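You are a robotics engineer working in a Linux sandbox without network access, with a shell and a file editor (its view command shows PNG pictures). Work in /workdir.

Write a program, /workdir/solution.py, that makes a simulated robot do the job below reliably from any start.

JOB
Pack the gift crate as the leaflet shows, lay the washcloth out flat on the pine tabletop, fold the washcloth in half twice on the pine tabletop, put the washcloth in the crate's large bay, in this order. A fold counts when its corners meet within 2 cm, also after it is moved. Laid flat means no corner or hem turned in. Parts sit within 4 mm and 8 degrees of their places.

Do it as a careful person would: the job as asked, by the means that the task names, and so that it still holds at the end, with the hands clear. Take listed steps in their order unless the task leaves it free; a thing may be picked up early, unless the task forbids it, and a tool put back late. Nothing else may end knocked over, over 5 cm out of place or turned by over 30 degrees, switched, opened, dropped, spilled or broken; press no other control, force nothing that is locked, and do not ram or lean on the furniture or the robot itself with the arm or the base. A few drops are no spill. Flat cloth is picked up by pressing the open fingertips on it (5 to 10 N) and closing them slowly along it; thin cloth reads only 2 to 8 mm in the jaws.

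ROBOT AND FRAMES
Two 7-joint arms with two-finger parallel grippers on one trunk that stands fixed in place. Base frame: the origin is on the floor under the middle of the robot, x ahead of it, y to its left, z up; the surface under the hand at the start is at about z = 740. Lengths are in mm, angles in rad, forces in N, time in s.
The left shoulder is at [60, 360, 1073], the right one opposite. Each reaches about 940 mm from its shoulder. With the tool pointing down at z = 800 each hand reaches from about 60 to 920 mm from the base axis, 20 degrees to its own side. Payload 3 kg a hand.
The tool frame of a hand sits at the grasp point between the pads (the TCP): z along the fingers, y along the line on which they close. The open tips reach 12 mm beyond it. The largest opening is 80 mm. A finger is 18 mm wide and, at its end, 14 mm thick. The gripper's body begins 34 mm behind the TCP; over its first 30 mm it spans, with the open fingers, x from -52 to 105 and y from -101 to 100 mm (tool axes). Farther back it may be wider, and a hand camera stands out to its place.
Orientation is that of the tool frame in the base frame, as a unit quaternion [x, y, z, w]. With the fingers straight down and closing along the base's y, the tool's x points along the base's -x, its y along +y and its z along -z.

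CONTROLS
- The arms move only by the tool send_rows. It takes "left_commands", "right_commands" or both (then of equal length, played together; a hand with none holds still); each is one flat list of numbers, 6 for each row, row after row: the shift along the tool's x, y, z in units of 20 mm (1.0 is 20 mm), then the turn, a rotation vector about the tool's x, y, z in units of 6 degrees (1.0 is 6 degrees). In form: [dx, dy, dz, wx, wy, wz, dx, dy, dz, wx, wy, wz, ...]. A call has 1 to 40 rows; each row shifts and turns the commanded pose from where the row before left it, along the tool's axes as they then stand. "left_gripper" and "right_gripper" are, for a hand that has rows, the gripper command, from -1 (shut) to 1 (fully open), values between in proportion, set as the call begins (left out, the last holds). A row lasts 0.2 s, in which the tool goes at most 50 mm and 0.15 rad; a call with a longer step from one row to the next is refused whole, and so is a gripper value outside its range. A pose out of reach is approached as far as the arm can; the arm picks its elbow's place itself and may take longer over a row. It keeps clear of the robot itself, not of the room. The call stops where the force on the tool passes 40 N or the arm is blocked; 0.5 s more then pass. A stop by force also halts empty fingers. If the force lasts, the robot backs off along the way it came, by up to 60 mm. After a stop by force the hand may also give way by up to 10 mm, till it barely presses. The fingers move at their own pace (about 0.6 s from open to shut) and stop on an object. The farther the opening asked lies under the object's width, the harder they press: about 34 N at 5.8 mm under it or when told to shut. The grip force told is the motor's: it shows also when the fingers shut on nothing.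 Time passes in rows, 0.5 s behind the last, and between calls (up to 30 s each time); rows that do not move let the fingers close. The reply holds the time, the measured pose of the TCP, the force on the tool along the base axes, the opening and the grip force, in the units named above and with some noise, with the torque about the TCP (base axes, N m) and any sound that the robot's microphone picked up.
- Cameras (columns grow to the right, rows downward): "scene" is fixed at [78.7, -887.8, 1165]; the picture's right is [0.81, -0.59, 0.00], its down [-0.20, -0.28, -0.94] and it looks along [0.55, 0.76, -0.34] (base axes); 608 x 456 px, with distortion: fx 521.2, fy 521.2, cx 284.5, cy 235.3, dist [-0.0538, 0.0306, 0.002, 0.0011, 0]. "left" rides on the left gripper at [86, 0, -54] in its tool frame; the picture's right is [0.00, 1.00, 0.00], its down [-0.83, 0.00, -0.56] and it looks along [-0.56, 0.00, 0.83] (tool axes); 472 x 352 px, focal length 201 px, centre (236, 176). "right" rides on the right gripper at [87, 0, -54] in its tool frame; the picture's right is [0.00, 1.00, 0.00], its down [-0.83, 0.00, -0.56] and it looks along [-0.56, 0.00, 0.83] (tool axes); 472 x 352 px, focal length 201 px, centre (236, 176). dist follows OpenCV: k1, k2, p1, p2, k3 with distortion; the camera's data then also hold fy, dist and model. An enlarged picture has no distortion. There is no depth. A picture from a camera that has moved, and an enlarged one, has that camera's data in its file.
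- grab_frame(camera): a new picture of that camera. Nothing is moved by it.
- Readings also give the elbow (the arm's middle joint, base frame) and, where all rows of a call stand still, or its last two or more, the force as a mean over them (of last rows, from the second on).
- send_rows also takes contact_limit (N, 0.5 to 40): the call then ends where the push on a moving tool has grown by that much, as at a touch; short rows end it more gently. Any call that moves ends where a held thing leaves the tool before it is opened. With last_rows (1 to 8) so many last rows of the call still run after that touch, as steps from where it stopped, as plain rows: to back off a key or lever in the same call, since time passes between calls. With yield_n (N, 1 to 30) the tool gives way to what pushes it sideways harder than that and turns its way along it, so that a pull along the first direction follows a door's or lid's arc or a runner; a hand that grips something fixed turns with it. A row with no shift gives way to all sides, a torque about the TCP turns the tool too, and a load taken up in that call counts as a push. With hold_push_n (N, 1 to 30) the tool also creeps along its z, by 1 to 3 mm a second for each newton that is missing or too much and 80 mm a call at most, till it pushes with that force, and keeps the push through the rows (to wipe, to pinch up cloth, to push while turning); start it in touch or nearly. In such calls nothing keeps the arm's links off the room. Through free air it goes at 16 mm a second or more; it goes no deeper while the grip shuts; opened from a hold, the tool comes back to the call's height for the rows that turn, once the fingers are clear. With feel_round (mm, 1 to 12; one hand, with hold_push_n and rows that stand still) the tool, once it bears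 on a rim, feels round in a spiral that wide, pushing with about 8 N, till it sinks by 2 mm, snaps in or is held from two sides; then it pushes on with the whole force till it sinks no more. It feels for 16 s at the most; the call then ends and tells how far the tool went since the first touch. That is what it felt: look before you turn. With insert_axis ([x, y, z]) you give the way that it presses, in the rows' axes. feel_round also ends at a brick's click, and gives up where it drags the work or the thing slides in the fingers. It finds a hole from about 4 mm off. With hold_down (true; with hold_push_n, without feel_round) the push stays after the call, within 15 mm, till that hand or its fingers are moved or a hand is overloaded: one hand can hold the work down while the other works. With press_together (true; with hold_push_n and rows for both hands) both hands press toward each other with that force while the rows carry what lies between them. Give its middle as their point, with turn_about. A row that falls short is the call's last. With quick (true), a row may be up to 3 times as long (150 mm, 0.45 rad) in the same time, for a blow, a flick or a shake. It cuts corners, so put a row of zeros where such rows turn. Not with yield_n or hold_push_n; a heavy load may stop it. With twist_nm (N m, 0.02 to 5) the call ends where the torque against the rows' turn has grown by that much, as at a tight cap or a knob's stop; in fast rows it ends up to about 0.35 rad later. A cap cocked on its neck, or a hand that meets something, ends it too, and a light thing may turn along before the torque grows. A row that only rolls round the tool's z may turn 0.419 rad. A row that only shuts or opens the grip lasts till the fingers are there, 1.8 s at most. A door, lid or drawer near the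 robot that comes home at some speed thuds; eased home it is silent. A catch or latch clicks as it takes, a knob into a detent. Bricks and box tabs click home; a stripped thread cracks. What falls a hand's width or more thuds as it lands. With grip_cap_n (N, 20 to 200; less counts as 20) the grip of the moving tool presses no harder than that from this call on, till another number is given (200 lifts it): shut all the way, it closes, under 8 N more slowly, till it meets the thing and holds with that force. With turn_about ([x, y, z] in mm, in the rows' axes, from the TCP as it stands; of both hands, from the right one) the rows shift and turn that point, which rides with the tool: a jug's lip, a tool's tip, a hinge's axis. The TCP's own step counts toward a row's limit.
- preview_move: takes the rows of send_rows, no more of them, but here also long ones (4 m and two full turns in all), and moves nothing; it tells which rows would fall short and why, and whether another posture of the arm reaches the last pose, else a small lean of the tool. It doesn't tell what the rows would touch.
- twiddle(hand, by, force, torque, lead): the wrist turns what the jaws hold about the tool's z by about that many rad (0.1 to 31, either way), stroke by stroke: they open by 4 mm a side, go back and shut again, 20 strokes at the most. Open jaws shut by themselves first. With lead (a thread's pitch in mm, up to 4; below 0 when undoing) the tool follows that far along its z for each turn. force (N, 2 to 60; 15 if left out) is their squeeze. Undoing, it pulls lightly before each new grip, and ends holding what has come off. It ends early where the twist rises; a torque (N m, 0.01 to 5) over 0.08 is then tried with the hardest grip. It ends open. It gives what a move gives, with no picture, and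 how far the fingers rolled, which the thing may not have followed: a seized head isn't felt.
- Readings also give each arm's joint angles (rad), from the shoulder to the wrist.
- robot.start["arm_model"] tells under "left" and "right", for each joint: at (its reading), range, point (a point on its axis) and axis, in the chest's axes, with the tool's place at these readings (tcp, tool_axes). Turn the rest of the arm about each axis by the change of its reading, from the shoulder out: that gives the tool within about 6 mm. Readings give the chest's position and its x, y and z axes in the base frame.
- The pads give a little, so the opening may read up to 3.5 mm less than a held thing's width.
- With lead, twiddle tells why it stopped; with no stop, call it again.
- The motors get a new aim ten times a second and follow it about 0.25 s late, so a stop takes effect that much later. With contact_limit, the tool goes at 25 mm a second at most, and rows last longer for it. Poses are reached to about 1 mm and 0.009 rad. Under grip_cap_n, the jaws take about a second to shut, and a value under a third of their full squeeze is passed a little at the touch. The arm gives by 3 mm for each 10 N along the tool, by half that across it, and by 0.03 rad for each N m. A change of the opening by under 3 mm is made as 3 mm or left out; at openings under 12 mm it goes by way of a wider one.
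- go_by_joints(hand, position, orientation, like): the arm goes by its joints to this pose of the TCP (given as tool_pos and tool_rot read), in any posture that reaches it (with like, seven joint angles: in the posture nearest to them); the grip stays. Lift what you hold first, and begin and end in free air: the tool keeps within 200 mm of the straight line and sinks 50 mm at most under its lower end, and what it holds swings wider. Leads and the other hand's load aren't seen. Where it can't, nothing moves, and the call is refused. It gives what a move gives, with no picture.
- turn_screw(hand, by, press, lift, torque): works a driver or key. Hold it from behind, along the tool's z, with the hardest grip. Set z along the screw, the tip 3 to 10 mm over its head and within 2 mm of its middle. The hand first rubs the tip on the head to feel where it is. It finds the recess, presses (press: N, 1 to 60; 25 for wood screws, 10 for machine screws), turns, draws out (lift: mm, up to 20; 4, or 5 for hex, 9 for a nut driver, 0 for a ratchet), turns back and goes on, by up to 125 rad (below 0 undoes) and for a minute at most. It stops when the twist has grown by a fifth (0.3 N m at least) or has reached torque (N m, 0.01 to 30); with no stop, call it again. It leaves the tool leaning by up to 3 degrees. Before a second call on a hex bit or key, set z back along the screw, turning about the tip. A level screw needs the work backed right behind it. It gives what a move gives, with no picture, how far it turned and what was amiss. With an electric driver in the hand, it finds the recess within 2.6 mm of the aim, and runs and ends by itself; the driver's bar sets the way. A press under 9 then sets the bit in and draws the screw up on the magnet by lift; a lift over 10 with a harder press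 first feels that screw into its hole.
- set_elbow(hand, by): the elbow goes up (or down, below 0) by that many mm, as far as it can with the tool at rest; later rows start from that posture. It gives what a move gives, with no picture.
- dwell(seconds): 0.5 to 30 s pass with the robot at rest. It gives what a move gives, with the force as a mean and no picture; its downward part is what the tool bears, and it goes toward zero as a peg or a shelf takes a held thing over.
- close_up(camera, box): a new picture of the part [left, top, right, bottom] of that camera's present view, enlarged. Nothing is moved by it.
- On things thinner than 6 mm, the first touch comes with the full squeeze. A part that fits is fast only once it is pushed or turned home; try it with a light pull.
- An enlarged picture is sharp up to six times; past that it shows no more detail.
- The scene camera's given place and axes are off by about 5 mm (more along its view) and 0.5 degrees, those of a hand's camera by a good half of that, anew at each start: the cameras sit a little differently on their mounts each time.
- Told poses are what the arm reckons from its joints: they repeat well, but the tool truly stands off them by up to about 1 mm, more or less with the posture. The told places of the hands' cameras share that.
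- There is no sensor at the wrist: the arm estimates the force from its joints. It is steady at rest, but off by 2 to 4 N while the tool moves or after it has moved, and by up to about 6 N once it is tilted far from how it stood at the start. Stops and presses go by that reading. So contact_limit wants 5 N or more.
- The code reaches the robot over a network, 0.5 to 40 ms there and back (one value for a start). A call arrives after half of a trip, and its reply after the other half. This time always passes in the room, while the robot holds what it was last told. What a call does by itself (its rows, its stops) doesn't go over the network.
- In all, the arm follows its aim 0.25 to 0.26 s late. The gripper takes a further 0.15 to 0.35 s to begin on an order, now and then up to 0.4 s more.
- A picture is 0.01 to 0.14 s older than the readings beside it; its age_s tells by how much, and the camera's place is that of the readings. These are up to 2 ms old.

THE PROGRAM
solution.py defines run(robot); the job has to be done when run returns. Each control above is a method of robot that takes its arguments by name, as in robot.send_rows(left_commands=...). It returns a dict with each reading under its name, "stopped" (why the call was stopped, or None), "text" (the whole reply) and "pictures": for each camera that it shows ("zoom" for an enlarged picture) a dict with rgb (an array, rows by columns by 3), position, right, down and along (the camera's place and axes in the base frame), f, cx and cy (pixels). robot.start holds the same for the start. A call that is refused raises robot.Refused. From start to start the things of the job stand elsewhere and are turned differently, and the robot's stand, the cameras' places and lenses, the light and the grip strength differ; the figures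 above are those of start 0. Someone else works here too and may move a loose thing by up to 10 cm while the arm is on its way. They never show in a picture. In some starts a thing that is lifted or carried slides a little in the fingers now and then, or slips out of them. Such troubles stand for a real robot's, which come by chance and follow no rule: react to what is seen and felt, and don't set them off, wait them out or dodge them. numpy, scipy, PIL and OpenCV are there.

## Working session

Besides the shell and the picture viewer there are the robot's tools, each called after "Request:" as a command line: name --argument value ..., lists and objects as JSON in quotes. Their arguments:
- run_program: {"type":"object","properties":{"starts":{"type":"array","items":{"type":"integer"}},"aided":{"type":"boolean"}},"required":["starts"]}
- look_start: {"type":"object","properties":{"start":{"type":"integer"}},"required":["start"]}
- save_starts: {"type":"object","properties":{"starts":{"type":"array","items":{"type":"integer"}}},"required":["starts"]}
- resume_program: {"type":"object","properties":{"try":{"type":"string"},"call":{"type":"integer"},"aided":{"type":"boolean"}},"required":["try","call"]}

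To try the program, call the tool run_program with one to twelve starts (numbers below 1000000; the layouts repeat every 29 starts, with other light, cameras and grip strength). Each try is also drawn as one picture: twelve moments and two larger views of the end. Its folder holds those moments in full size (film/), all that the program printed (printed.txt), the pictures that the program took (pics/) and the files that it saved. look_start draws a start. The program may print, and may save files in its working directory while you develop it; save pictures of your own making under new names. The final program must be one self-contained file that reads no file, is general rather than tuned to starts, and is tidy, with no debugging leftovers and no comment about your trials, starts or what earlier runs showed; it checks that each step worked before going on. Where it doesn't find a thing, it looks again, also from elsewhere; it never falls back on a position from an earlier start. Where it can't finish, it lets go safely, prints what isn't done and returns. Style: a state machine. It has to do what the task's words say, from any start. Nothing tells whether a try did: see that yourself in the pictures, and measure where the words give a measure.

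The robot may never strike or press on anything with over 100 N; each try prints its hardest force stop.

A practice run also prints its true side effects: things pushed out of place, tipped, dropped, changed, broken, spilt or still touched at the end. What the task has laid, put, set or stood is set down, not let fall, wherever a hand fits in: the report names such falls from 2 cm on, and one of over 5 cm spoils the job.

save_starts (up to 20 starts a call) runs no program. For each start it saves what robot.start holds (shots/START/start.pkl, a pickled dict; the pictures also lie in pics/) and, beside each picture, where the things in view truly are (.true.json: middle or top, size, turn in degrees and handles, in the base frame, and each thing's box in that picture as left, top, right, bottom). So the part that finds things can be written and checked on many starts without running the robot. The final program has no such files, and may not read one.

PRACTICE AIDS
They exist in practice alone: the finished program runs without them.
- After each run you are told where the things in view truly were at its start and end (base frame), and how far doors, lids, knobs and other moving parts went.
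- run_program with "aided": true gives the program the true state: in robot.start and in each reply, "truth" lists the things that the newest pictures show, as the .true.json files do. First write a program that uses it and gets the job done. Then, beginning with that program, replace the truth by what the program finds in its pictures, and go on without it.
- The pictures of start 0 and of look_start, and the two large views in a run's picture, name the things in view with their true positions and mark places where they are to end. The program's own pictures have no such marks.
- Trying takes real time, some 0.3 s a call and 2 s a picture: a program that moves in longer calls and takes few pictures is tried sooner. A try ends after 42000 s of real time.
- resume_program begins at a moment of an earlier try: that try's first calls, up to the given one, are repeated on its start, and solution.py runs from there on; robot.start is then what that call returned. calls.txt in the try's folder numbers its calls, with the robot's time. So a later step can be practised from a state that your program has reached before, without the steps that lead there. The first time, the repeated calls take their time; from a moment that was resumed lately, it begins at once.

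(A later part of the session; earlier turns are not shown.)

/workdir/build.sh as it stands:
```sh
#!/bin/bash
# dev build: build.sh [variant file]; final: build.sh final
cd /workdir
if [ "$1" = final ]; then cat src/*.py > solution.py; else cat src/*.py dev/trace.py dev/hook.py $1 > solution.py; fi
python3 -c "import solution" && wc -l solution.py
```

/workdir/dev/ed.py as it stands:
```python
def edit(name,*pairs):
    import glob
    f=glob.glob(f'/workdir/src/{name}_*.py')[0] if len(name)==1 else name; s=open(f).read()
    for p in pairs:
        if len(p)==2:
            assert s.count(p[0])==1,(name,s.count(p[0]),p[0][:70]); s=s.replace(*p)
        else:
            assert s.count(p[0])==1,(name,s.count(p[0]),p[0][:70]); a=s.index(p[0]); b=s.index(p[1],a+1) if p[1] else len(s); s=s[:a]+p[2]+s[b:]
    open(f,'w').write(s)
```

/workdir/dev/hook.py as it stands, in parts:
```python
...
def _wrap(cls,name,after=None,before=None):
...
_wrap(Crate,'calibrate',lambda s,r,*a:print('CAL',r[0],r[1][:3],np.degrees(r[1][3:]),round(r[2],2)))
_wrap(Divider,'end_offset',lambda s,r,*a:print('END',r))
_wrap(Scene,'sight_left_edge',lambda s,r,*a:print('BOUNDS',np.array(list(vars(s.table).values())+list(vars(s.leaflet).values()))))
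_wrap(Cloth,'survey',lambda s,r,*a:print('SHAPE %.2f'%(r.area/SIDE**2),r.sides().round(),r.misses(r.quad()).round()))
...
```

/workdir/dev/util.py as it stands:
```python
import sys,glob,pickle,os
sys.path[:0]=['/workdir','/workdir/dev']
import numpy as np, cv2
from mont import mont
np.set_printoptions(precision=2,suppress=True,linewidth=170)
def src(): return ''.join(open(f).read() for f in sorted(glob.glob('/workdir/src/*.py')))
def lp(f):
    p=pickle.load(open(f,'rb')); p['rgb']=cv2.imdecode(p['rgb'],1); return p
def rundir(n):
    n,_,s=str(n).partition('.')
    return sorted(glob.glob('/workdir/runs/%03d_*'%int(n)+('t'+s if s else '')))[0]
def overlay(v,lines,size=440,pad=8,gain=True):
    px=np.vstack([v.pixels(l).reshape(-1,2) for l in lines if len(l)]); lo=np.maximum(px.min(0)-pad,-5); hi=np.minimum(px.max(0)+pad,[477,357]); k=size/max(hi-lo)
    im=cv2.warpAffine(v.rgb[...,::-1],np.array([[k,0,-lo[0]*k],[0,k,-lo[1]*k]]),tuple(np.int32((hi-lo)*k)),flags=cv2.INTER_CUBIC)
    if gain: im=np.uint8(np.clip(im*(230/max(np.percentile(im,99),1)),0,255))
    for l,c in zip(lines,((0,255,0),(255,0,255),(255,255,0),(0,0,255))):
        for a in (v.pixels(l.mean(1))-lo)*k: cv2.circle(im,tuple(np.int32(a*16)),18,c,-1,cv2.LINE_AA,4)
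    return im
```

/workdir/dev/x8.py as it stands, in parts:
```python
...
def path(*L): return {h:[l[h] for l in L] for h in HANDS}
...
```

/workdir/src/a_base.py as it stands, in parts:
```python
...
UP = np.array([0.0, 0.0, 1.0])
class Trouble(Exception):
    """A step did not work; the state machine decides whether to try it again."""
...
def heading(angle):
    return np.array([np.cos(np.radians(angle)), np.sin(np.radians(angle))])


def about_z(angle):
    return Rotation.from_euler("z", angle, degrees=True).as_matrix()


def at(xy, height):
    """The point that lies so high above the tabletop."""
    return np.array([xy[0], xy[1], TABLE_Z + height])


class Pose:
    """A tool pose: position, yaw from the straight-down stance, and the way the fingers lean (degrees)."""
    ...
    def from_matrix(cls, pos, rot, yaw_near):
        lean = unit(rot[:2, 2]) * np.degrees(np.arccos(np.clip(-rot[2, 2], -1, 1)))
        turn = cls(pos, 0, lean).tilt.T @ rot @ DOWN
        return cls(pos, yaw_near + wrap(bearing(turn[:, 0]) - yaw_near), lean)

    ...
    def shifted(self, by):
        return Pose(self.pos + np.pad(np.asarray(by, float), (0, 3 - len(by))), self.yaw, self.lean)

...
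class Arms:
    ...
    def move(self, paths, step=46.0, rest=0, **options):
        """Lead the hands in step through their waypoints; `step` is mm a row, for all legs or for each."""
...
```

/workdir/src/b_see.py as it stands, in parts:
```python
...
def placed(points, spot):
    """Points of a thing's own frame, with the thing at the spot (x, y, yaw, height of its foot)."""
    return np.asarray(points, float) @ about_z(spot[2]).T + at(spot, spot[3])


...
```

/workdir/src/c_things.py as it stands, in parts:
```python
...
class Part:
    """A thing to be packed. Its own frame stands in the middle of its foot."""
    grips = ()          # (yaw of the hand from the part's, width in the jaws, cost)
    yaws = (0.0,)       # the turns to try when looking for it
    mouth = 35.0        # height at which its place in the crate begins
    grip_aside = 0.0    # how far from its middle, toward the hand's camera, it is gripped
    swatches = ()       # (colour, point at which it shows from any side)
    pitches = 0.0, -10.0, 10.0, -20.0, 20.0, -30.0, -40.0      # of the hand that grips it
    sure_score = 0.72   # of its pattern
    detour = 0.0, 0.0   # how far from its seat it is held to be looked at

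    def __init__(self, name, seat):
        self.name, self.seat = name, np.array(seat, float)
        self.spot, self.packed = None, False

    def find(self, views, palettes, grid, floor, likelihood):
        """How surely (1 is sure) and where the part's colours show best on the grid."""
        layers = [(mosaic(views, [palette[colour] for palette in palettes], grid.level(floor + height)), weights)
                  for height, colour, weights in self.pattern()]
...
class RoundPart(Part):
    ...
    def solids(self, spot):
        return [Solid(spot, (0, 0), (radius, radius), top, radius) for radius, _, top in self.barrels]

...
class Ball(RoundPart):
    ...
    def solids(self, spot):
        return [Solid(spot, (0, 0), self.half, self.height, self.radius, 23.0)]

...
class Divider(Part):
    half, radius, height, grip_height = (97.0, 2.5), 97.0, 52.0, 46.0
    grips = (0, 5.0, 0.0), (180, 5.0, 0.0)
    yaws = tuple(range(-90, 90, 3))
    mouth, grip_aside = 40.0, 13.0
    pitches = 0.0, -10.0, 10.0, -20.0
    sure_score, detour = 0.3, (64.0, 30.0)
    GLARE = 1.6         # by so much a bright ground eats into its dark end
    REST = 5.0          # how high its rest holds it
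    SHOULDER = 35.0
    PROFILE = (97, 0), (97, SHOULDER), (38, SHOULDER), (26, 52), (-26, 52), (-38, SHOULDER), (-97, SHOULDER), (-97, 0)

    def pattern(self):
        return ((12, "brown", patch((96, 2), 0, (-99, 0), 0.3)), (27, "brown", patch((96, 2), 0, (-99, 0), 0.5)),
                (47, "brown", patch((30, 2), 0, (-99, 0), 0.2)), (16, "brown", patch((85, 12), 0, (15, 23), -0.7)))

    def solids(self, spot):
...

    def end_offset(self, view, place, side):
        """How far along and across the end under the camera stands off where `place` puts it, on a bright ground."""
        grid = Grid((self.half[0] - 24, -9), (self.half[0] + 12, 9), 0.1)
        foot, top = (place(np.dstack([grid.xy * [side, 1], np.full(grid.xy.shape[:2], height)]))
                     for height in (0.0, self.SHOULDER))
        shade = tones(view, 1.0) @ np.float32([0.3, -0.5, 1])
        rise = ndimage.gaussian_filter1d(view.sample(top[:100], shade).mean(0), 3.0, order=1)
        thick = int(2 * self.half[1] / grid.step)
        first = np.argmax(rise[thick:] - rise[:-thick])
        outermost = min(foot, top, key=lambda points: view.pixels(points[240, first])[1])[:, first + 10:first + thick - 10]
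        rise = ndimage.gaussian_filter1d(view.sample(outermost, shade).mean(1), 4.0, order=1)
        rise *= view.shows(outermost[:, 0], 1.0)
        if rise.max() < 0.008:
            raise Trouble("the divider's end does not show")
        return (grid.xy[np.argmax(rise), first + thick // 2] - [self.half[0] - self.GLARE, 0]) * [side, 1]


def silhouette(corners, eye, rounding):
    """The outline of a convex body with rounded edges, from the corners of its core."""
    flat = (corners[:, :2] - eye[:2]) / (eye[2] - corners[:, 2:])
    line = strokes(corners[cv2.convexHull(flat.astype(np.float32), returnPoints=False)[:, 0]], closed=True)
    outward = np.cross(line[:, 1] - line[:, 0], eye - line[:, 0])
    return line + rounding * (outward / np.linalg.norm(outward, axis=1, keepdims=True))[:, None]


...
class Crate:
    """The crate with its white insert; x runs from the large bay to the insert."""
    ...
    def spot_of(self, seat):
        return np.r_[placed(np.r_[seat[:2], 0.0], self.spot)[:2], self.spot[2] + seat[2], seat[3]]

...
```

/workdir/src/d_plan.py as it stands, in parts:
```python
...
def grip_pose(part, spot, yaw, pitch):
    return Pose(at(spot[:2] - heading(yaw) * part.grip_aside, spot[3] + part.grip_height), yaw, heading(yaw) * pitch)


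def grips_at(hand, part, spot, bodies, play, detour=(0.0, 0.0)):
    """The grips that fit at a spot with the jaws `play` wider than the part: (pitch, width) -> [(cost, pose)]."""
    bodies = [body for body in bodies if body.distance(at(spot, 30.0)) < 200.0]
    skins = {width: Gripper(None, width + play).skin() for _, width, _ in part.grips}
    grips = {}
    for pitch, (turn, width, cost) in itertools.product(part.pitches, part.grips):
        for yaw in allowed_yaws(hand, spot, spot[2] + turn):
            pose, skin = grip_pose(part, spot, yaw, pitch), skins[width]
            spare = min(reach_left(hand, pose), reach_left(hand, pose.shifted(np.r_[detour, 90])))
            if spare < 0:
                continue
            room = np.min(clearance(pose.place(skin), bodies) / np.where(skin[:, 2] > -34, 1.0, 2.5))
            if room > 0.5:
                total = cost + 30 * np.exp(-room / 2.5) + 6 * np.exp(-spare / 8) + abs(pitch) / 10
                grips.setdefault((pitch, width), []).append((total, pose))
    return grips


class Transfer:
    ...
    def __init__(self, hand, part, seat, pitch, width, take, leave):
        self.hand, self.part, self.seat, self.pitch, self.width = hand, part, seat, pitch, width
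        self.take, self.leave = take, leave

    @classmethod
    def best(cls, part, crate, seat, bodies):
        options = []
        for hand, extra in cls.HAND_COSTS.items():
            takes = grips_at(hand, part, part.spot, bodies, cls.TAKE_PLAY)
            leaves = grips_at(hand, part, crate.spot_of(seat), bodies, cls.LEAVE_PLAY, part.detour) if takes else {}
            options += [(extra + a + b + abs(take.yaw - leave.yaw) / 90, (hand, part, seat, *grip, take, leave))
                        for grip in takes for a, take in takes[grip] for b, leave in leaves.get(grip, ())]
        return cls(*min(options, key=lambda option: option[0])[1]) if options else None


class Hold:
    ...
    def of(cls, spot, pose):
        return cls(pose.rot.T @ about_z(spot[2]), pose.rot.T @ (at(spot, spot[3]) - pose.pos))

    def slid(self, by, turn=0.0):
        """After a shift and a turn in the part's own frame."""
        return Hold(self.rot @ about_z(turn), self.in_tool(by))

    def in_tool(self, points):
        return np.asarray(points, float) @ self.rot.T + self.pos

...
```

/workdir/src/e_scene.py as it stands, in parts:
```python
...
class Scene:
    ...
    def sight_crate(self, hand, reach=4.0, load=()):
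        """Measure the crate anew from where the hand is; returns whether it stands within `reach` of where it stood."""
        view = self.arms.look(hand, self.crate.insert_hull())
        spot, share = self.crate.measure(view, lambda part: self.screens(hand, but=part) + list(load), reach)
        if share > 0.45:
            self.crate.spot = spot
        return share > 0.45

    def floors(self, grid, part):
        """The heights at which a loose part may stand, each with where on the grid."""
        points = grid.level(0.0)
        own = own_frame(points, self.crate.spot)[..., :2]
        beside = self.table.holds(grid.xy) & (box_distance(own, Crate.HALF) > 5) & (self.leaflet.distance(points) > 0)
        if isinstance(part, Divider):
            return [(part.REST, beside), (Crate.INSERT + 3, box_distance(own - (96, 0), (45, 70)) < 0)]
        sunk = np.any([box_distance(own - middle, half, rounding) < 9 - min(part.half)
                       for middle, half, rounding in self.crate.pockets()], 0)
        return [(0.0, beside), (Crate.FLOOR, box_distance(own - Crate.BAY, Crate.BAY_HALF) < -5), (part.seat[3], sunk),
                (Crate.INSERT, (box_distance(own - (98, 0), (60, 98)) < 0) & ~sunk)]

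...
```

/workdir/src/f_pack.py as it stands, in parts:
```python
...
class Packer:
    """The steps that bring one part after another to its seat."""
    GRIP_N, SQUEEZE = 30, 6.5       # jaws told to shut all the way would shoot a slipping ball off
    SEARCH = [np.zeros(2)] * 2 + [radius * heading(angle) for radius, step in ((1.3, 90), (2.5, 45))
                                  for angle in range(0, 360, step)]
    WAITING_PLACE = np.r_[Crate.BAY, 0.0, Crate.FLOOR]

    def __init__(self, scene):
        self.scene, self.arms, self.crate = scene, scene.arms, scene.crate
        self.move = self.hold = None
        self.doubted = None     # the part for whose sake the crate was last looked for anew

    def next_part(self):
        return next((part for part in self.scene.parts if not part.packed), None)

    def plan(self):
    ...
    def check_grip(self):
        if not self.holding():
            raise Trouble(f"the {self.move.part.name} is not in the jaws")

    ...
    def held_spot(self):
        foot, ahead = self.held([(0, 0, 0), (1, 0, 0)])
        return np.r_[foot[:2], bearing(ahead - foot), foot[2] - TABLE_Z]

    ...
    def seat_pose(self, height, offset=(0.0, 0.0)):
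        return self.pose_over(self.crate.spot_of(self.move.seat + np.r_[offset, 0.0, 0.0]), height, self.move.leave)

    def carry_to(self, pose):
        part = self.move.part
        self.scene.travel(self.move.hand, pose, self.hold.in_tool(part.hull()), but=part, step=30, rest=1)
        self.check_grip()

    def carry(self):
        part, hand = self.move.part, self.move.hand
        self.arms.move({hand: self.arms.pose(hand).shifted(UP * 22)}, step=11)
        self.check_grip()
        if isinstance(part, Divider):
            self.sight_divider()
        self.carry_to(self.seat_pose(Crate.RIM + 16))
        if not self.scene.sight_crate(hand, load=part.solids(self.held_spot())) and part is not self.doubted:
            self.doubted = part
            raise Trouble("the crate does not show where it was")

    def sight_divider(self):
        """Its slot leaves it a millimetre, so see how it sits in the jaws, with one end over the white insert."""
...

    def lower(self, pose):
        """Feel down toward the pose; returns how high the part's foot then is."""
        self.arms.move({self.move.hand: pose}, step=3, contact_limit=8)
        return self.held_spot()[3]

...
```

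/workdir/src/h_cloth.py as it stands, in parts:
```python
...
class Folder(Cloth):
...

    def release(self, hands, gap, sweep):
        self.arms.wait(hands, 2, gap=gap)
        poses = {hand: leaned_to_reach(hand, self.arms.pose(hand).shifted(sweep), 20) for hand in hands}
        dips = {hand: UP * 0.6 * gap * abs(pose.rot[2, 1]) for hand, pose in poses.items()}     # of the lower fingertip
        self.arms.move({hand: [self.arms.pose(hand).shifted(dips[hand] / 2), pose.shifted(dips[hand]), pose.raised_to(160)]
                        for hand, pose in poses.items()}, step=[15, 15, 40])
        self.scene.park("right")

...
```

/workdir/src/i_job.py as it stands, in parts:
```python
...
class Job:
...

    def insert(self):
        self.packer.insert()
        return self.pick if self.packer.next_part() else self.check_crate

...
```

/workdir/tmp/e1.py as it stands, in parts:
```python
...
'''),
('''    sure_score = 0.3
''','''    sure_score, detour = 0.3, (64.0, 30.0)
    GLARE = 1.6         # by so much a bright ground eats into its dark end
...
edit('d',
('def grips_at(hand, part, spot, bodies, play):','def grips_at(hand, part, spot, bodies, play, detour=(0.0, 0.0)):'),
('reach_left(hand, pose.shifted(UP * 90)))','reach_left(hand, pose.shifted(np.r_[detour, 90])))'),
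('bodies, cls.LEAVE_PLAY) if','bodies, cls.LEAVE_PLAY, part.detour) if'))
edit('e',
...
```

```bash
cd /workdir
for s in 236 237 238 235; do echo "== $s"; grep -B9 -A1 -m1 -E '^carry:' runs/024_start$s/printed.txt | grep -v cloth | cut -c1-150; done; for s in 204 207 230 231 232 234 235 236 237 238; do echo "$s $(grep -E '^DEPTH' runs/024_start$s/printed.txt | grep -v divider | sed 's/DEPTH //; s/ ball//; s/lip //' | tr '\n' ';')"; echo "    $(grep -E '^  crate' runs/024_start$s/printed.txt | awk '{print $NF}' | tail -12 | tr '\n' ' ')"; done
```

```text
== 236
  shows soap 1.0
  #67 t105.2 R[9] [740.0,-236.1,773.9] y29.7 l[8.8,4.9] F[1.0,2.0,-0.8] g39.9 contact_limit=9
  #68 t106.7 R[1] [740.0,-236.1,773.9] y29.7 l[8.8,4.9] F[1.0,2.1,-0.6] g23.9 grip_cap_n=30
  #69 t107.7 R[2] [739.7,-236.9,795.6] y29.7 l[8.8,4.9] F[0.6,1.7,-1.4] g23.9 
        ~ guest soap [739, -237, 782] y30 t0
  #70 t110.9 R[13] [541.8,-74.1,829.7] y0.5 l[10.1,0.0] F[-0.1,0.6,0.4] g23.9 
        ~ guest soap [541, -74, 816] y1 t0
  #71 close_up {'camera': 'right', 'box': [110, 239, 352, 300]}
  crate [605.5 -74.5   0.    0. ] 0.38
carry: the crate does not show where it was
  #72 t114.2 R[13] [740.0,-236.8,802.9] y29.3 l[8.8,5.0] F[0.0,2.0,-1.0] g23.9 
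== 237
  #53 t84.3 R[9] [626.0,-231.9,774.1] y52.2 l[-6.1,-7.8] F[0.8,1.0,0.3] g39.9 contact_limit=9
  #54 t86.1 R[1] [626.1,-231.9,773.9] y52.2 l[-6.1,-7.8] F[0.1,0.8,-0.5] g23.9 grip_cap_n=30
        ~ guest soap [625, -232, 760] y-128 t0
  #55 t87.1 R[2] [626.5,-231.5,794.8] y52.3 l[-6.1,-7.9] F[-0.3,0.4,-1.0] g23.9 
        ~ guest soap [625, -232, 781] y-128 t0
  #56 t90.5 R[14] [541.7,26.7,830.4] y0.2 l[-10.1,0.1] F[-0.3,0.5,-0.7] g23.9 
        ~ guest soap [541, 27, 817] y-180 t0
  #57 close_up {'camera': 'right', 'box': [101, 277, 366, 352]}
  crate [606.7  28.6  -0.5   0. ] 0.33
carry: the crate does not show where it was
  #58 t94.1 R[14] [625.6,-231.4,803.7] y52.0 l[-5.9,-7.7] F[-1.0,2.1,-0.2] g23.9 
== 238
  #53 t84.5 R[9] [718.1,-305.8,773.8] y176.1 l[10.1,-0.7] F[0.2,1.1,0.7] g40.3 contact_limit=9
  #54 t85.8 R[1] [718.2,-305.7,774.0] y176.1 l[10.1,-0.7] F[0.3,1.2,0.7] g24.1 grip_cap_n=30
        ~ guest soap [719, -306, 760] y-4 t0
  #55 t86.9 R[3] [717.7,-305.7,795.3] y176.2 l[10.1,-0.7] F[2.4,1.0,0.2] g24.1 
        ~ guest soap [718, -306, 782] y-4 t0
  #56 t93.2 R[28] [542.9,-74.6,830.5] y0.0 l[-10.0,0.0] F[0.6,0.8,-0.7] g24.1 
        ~ guest soap [543, -74, 817] y180 t0
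  #57 close_up {'camera': 'right', 'box': [100, 273, 363, 352]}
  crate [606.2 -74.5  -0.2   0. ] 0.37
carry: the crate does not show where it was
  #58 t99.6 R[28] [717.6,-306.4,803.9] y176.0 l[10.1,-0.6] F[0.5,0.6,-0.9] g24.1 
== 235
  #108 close_up {'camera': 'right', 'box': [147, 134, 317, 298]}
  meas green ball [ 460.  -297.9    0.     0. ] [ 459.4 -297.3    0.     0. ] 0.92
  shows green ball 1.0
  #109 t190.0 R[11] [460.5,-297.3,771.2] y-14.9 l[-19.2,5.3] F[-2.1,0.5,2.5] g63.9 contact_limit=9
  #110 t192.0 R[1] [460.4,-297.3,771.2] y-14.9 l[-19.2,5.3] F[-2.2,0.4,2.6] g47.1 grip_cap_n=30
  #111 t192.9 R[2] [460.9,-297.6,792.6] y-14.9 l[-19.3,5.3] F[-1.9,1.1,-1.4] g47.1 
        ~ gift ball [460, -298, 787] y-177 t0
  #112 t194.5 R[12] [488.6,-270.1,852.5] y-20.0 l[-18.5,6.8] F[-1.4,-0.5,1.0] g41.7  STOP stopped in row 4 (right hand): the held thing left the tool;
        ~ gift ball [461, -298, 765] y-178 t0
carry: the right hand was stopped on its way: stopped in row 4 (right hand): the held thing left the tool; the commanded pose is now the measured one
  #113 t195.2 R[1] [488.6,-270.1,852.6] y-20.0 l[-18.5,6.8] F[-1.8,-0.4,0.9] g53.1 
204 soap 23.9;balm 24.3;bottle 23.8;blue 23.9;green 23.8;pink 23.6;
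    0.96 0.93 0.96 0.74 0.97 0.77 0.73 0.7 
207 soap 24.2;balm 24.1;bottle 24.0;blue 24.0;green 23.9;pink 24.1;
    0.95 0.97 0.96 0.76 0.95 0.69 0.62 0.75 
230 soap 24.2;balm 24.0;bottle 24.0;blue 23.5;green 24.0;pink 23.9;
    0.96 1.0 0.96 1.0 0.96 1.0 0.94 0.9 0.68 0.68 0.65 0.77 
231 soap 23.6;balm 23.9;bottle 24.0;blue 23.8;green 23.9;pink 23.6;
    0.97 1.0 0.91 0.8 0.98 0.6 0.66 0.61 
232 soap 6.0;soap 23.3;balm 24.3;bottle 24.0;blue 23.9;green 23.8;pink 23.9;
    1.0 0.95 1.0 0.95 0.94 0.96 0.88 0.81 0.81 0.69 0.7 0.65 
234 soap 23.9;balm 33.3;balm 23.8;bottle 24.1;blue 27.3;blue 27.0;green 23.8;pink 23.5;
    0.97 0.95 0.92 0.86 0.87 0.86 0.73 0.57 
235 soap 24.3;balm 24.2;bottle 27.5;bottle 27.5;blue 23.8;green 24.2;pink 24.1;
    0.97 1.0 0.95 0.72 0.95 0.85 0.83 0.72 0.74 0.82 
236 soap 0.2;soap 0.2;soap 5.9;soap 34.0;soap 33.8;soap 23.1;balm 24.1;bottle 24.0;blue 24.2;green 24.1;pink 23.9;
    0.98 1.0 0.38 1.0 0.39 0.99 0.92 0.84 0.88 0.75 0.81 0.85 
237 soap -0.2;soap -0.2;soap 6.0;soap 23.2;balm 34.7;balm 23.9;bottle 32.7;bottle 26.5;blue 23.9;green 24.1;pink 24.2;
    0.96 0.33 1.0 0.57 0.99 0.9 0.82 0.92 0.74 0.66 0.7 
238 soap -0.2;soap -0.2;soap 5.0;soap 22.8;balm 24.0;bottle 23.9;blue 23.9;green 24.0;pink 23.2;
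    0.98 0.37 1.0 0.76 1.0 0.94 0.8 0.95 0.8 0.76 0.74 0.77 
```

```bash
cd /workdir && cp -r src tmp/src_024 && cat > /tmp/e.py <<'E'
import sys; sys.path.insert(0,'dev')
from ed import edit
edit('c',
("    grip_aside = 0.0    # how far from its middle, toward the hand's camera, it is gripped\n",""),
("    detour = 0.0, 0.0   # how far from its seat it is held to be looked at\n",""),
("    mouth, grip_aside = 40.0, 13.0\n",""),
("    mouth = 35.0        # height at which its place in the crate begins\n",""),
("    sure_score, detour = 0.3, (64.0, 30.0)\n    GLARE = 1.6         # by so much a bright ground eats into its dark end\n","    sure_score = 0.3\n"),
("\n    def end_offset(self","\n\ndef silhouette",""),
)
edit('d',
("at(spot[:2] - heading(yaw) * part.grip_aside, spot[3]","at(spot, spot[3]"),
("bodies, play, detour=(0.0, 0.0)):","bodies, play):"),
("pose.shifted(np.r_[detour, 90])","pose.shifted(UP * 90)"),
("cls.LEAVE_PLAY, part.detour)","cls.LEAVE_PLAY)"),
("    def slid(self","    def in_tool",""),
)
edit('f',
("        if isinstance(part, Divider):\n            self.sight_divider()\n","    def lower(self",
'''        self.carry_to(self.seat_pose(Crate.RIM + 16))
        if self.move.final and not self.scene.sight_crate(hand, 5.0, part.solids(self.held_spot())) and part is not self.doubted:
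            self.doubted = part
            raise Trouble("the crate does not show where it was")

'''),
("    def insert(self):","    def release(self",
'''    def slanted(self, height, rise, along, right, left):
        """The pose that holds the divider's right end this high, its left end `rise` higher, and each so far off its slot."""
        half, pose = self.move.part.half[0], self.seat_pose(height, (right, along))
        pivot = placed((self.move.seat[0] + right, along - half, height), self.crate.spot)
        turn = Rotation.from_rotvec(about_z(self.crate.spot[2]) @ (rise, 0, right - left) / (2 * half)).as_matrix()
        return Pose.from_matrix(pivot + turn @ (pose.pos - pivot), turn @ pose.rot, pose.yaw)

    def ease_in(self):
        """The divider's slots leave it a millimetre: wiggle its right end in, move it up to the wall, then the left end."""
        wiggle, play = itertools.cycle((self.WIGGLE, -self.WIGGLE)), self.END_PLAY
        right_in = [(height, 17, play, next(wiggle), 0) for height in np.linspace(45, 33, 8)]
        to_wall = [(31, 17, along, next(wiggle), 0) for along in np.linspace(play, -play, 4)[1:]]
        left_in = [(29, rise, -play - 1, 0, next(wiggle)) for rise in np.linspace(16, 3, 8)]
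        self.arms.move({self.move.hand: self.slanted(48, 17, play, 0, 0)}, step=8)
        for stops in right_in, to_wall + left_in:
            if self.arms.move({self.move.hand: [self.slanted(*stop) for stop in stops]}, step=1.3, contact_limit=14):
                raise Trouble("the divider has jammed")
        self.crate.spot = self.crate.spot_of(np.array([0.0, -play - 0.5, 0.0, 0.0]))

    def insert(self):
        part, hand, seat = self.move.part, self.move.hand, self.move.seat
        hover, offsets = (Crate.INSERT if self.move.final else seat[3]) + 12, self.SEARCH
        if isinstance(part, Divider):
            self.ease_in()
            hover, offsets = 26.0, self.SEARCH[:2]
        for attempt, offset in enumerate(offsets):
            self.arms.move({hand: self.seat_pose(hover, offset)}, step=8)
            depth = self.lower(self.seat_pose(seat[3] - 6, offset))
            self.check_grip()
            if depth < seat[3] - 4:
                break       # nothing is under it
            if depth < seat[3] + (8.5 if attempt else 2):       # it may have slid down in the jaws
                self.release()
                part.spot, part.packed = self.crate.spot_of(seat), self.move.final
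                return
            hover = depth + 12
        raise Trouble(f"the {part.name} does not go in")

'''),
("    WAITING_PLACE = np.r_[Crate.BAY, 0.0, Crate.FLOOR]\n","    WAITING_PLACE = np.r_[Crate.BAY, 0.0, Crate.FLOOR]\n    WIGGLE, END_PLAY = 2.5, 4.0     # how far off the divider may be, across and along\n"),
)
edit('d',("        self.take, self.leave = take, leave\n","        self.take, self.leave, self.final = take, leave, seat is part.seat\n"))
edit('dev/hook.py',("_wrap(Divider,'end_offset',lambda s,r,*a:print('END',r))\n",""))
E
python3 /tmp/e.py && grep -n "mouth\|detour\|grip_aside" src/*.py; cat > dev/v3.py <<'E'
def variant(J,n):
    err={200:(0,0,0),233:(0,0,0),232:(0,0,0),230:(0,0,0),204:(3,0,0),207:(-3,0,0),231:(0,2,0),234:(0,-2,0),235:(0,0,1.2),236:(0,0,-1.2),237:(2,1.5,.6),238:(-2,-1.5,.6)}[n]; print('VARIANT',err)
    f=J.packer.insert
    def insert():
        J.scene.crate.spot=J.scene.crate.spot+(err[1],err[0],err[2],0)
        try: f()
        except Trouble as t: print('FAILED',t); return None
        J.scene.sight_crate('right',5.0); return None
    J.insert=insert
E
./build.sh dev/v3.py; cat dev/dry.py | head -60
```

```text
2048 solution.py
# dry run with a kinematic stand-in and mocked perception
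import sys; sys.path.insert(0,'dev')
from util import *
from tr import truth
import time
exec(src())
NAME={'divider':'crate divider','soap':'guest soap','lip balm':'lip balm','bottle':'bubble bath bottle'}
class R:
    class Refused(Exception): pass
    def __init__(s,n): s.start=pickle.load(open(f'shots/{n}/start.pkl','rb')); s.now=dict(s.start); s.poly=None; s.t=0; s.low=set()
    def send_rows(s,**k):
        n=dict(s.now)
        for h in HANDS:
            if h+'_commands' in k:
                q=J.arms.pose(h); p=q.pos; r=Rotation.from_matrix(q.rot); rows=np.reshape(k[h+'_commands'],(-1,6))
                for row in rows:
                    p=p+r.apply(row[:3]*20); r=r*Rotation.from_rotvec(np.radians(row[3:]*6)); q=Pose.from_matrix(p,r.as_matrix(),q.yaw)
                if reach_left(h,q)<-8: s.low.add('%s%s l%s %d'%(h[0],np.int32(p),np.int32(q.lean),reach_left(h,q)))
                n[h+'_tool_pos']=p.tolist(); n[h+'_tool_rot']=r.as_quat().tolist(); n[h+'_joint angles']=[0,0,.45,0,0,0]+[np.radians(q.yaw-bearing(p-SHOULDER[h]))*(1 if h=='left' else -1)]
                g=k.get(h+'_gripper')
                if g is not None: n[h+'_finger_gap']=(g+1)*40 if 'grip_cap_n' not in k else (J.packer.move.width if J.packer.next_part() else 10)
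        s.t+=len(rows)*.2+.5; n['stopped']=None; n['text']=''; s.now=n; return n
    def grab_frame(s,camera,box=None):
        v=J.arms.camera_at(camera,J.arms.pose(camera)); im=np.full((352,472,3),(200,160,100),np.uint8); c=v.centre+.5; f=v.f
        if box: z=min(472/(box[2]-box[0]),352/(box[3]-box[1])); f*=z; c=(c-np.add(box[:2],box[2:])/2)*z+[236,176]
        p=dict(rgb=im,f=f,cx=c[0],cy=c[1],position=v.told_pos,**dict(zip(('right','down','along'),v.told_axes.T)))
        if s.poly is not None: cv2.fillPoly(im,[np.int32(np.clip(View(p).pixels([at(q,3) for q in s.poly]),-1e4,1e4)*16)],(130,100,170),cv2.LINE_AA,4)
        return {'pictures':{camera:p,'zoom':p}}
    close_up=grab_frame
def after(cls,name,fn):
    f=getattr(cls,name)
    def g(s,*a,**k): r=f(s,*a,**k); fn(s,*a,**k); return r
    setattr(cls,name,g)
def setp(c,h): rb.poly=rectangle(c,h,0)[:,:2]
midp=lambda s:(s.arms.pose('left').pos+s.arms.pose('right').pos)[:2]/2
f0=Folder.release
def rel(s,*a):
    flat=J.steps_done<2; setp(midp(s)-[125 if flat else 65,0],(148 if flat else 74,148)); f0(s,*a)
Folder.release=rel
def sl(s,a,b,yaw=0,turn=0,gap=80,height=0):
    if gap<10 and len(rb.poly)>4: rb.poly[0]=np.array(b)+26*heading(-115); rb.poly=rb.poly[[0,3,4]]
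    else: rb.poly=(rb.poly-a)@about_z(turn)[:2,:2].T+b
after(Cloth,'slide',sl)
after(Folder,'fold_twice',lambda s,*a:setp(rb.poly.mean(0)-[0,74],(74,74)))
after(Folder,'stow',lambda s,*a:setp(c-[64.5,0],(74,74)))
Crate.find=lambda s,*a:np.r_[c,0,0]; Crate.measure=lambda s,*a:(np.r_[c,0,0],1); Crate.calibrate=lambda s,*a:(np.r_[c,0,0],np.zeros(6),1)
Part.find=lambda s,*a,**k:(1.2,SP[s.name]); Part.measure=lambda s,v,spot,*a:(spot,1); Part.shows_at=lambda *a:1; Divider.end_offset=lambda *a:np.zeros(2)
_l=Packer.lower; Packer.lower=lambda s,p:_l(s,p.shifted(UP*6))
def fb(s,v): s.table=Table(c[0]-208,c[1]-365,c[1]+495); s.leaflet=Leaflet(c[0]+180,c[1]+85)
Scene.find_bounds=fb; after(Scene,'calibrate',lambda s,h:s.white.__setitem__(h,np.zeros(3)))
_e=Scene.sight_left_edge
def se(s): _e(s); fb(s,0)
Scene.sight_left_edge=se
for n in map(int,sys.argv[1:]):
    T=truth(n); g=lambda n:[t for t in T if t['name']==n]; c=np.array(g("crate's large bay")[0]['top'][:2])+[64.5,0]; balls=g('gift ball'); SP={}
    for p in leaflet_parts():
        t=g(NAME[p.name])[0] if p.name in NAME else balls.pop(); SP[p.name]=np.r_[t['centre'][:2],t['yaw'],t['foot_top_z'][0]-740]
    rb=R(n); o=np.array(g('washcloth')[0]['own_corners'])[:,:2]; rb.poly=np.array([o[2],o[2]+[55,55],o[3]-[15,70],o[3],o[0]-[60,-20],o[1]])
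    J=Job(rb); t0=time.process_time(); print(n,c+[92,65],end=' '); J.run(); print('   t%.0f cpu%.0f'%(rb.t,time.process_time()-t0),' | '.join(rb.low))
```

```bash
cd /workdir && python3 dev/dry.py 1 15 2>&1 | tail -8
```

```text
1 [598.5 -60. ] The job is done.
   t336 cpu14 l[427 -82 796] l[  0 -44] -55
15 [797.5 140. ] The job is done.
   t395 cpu19 
```

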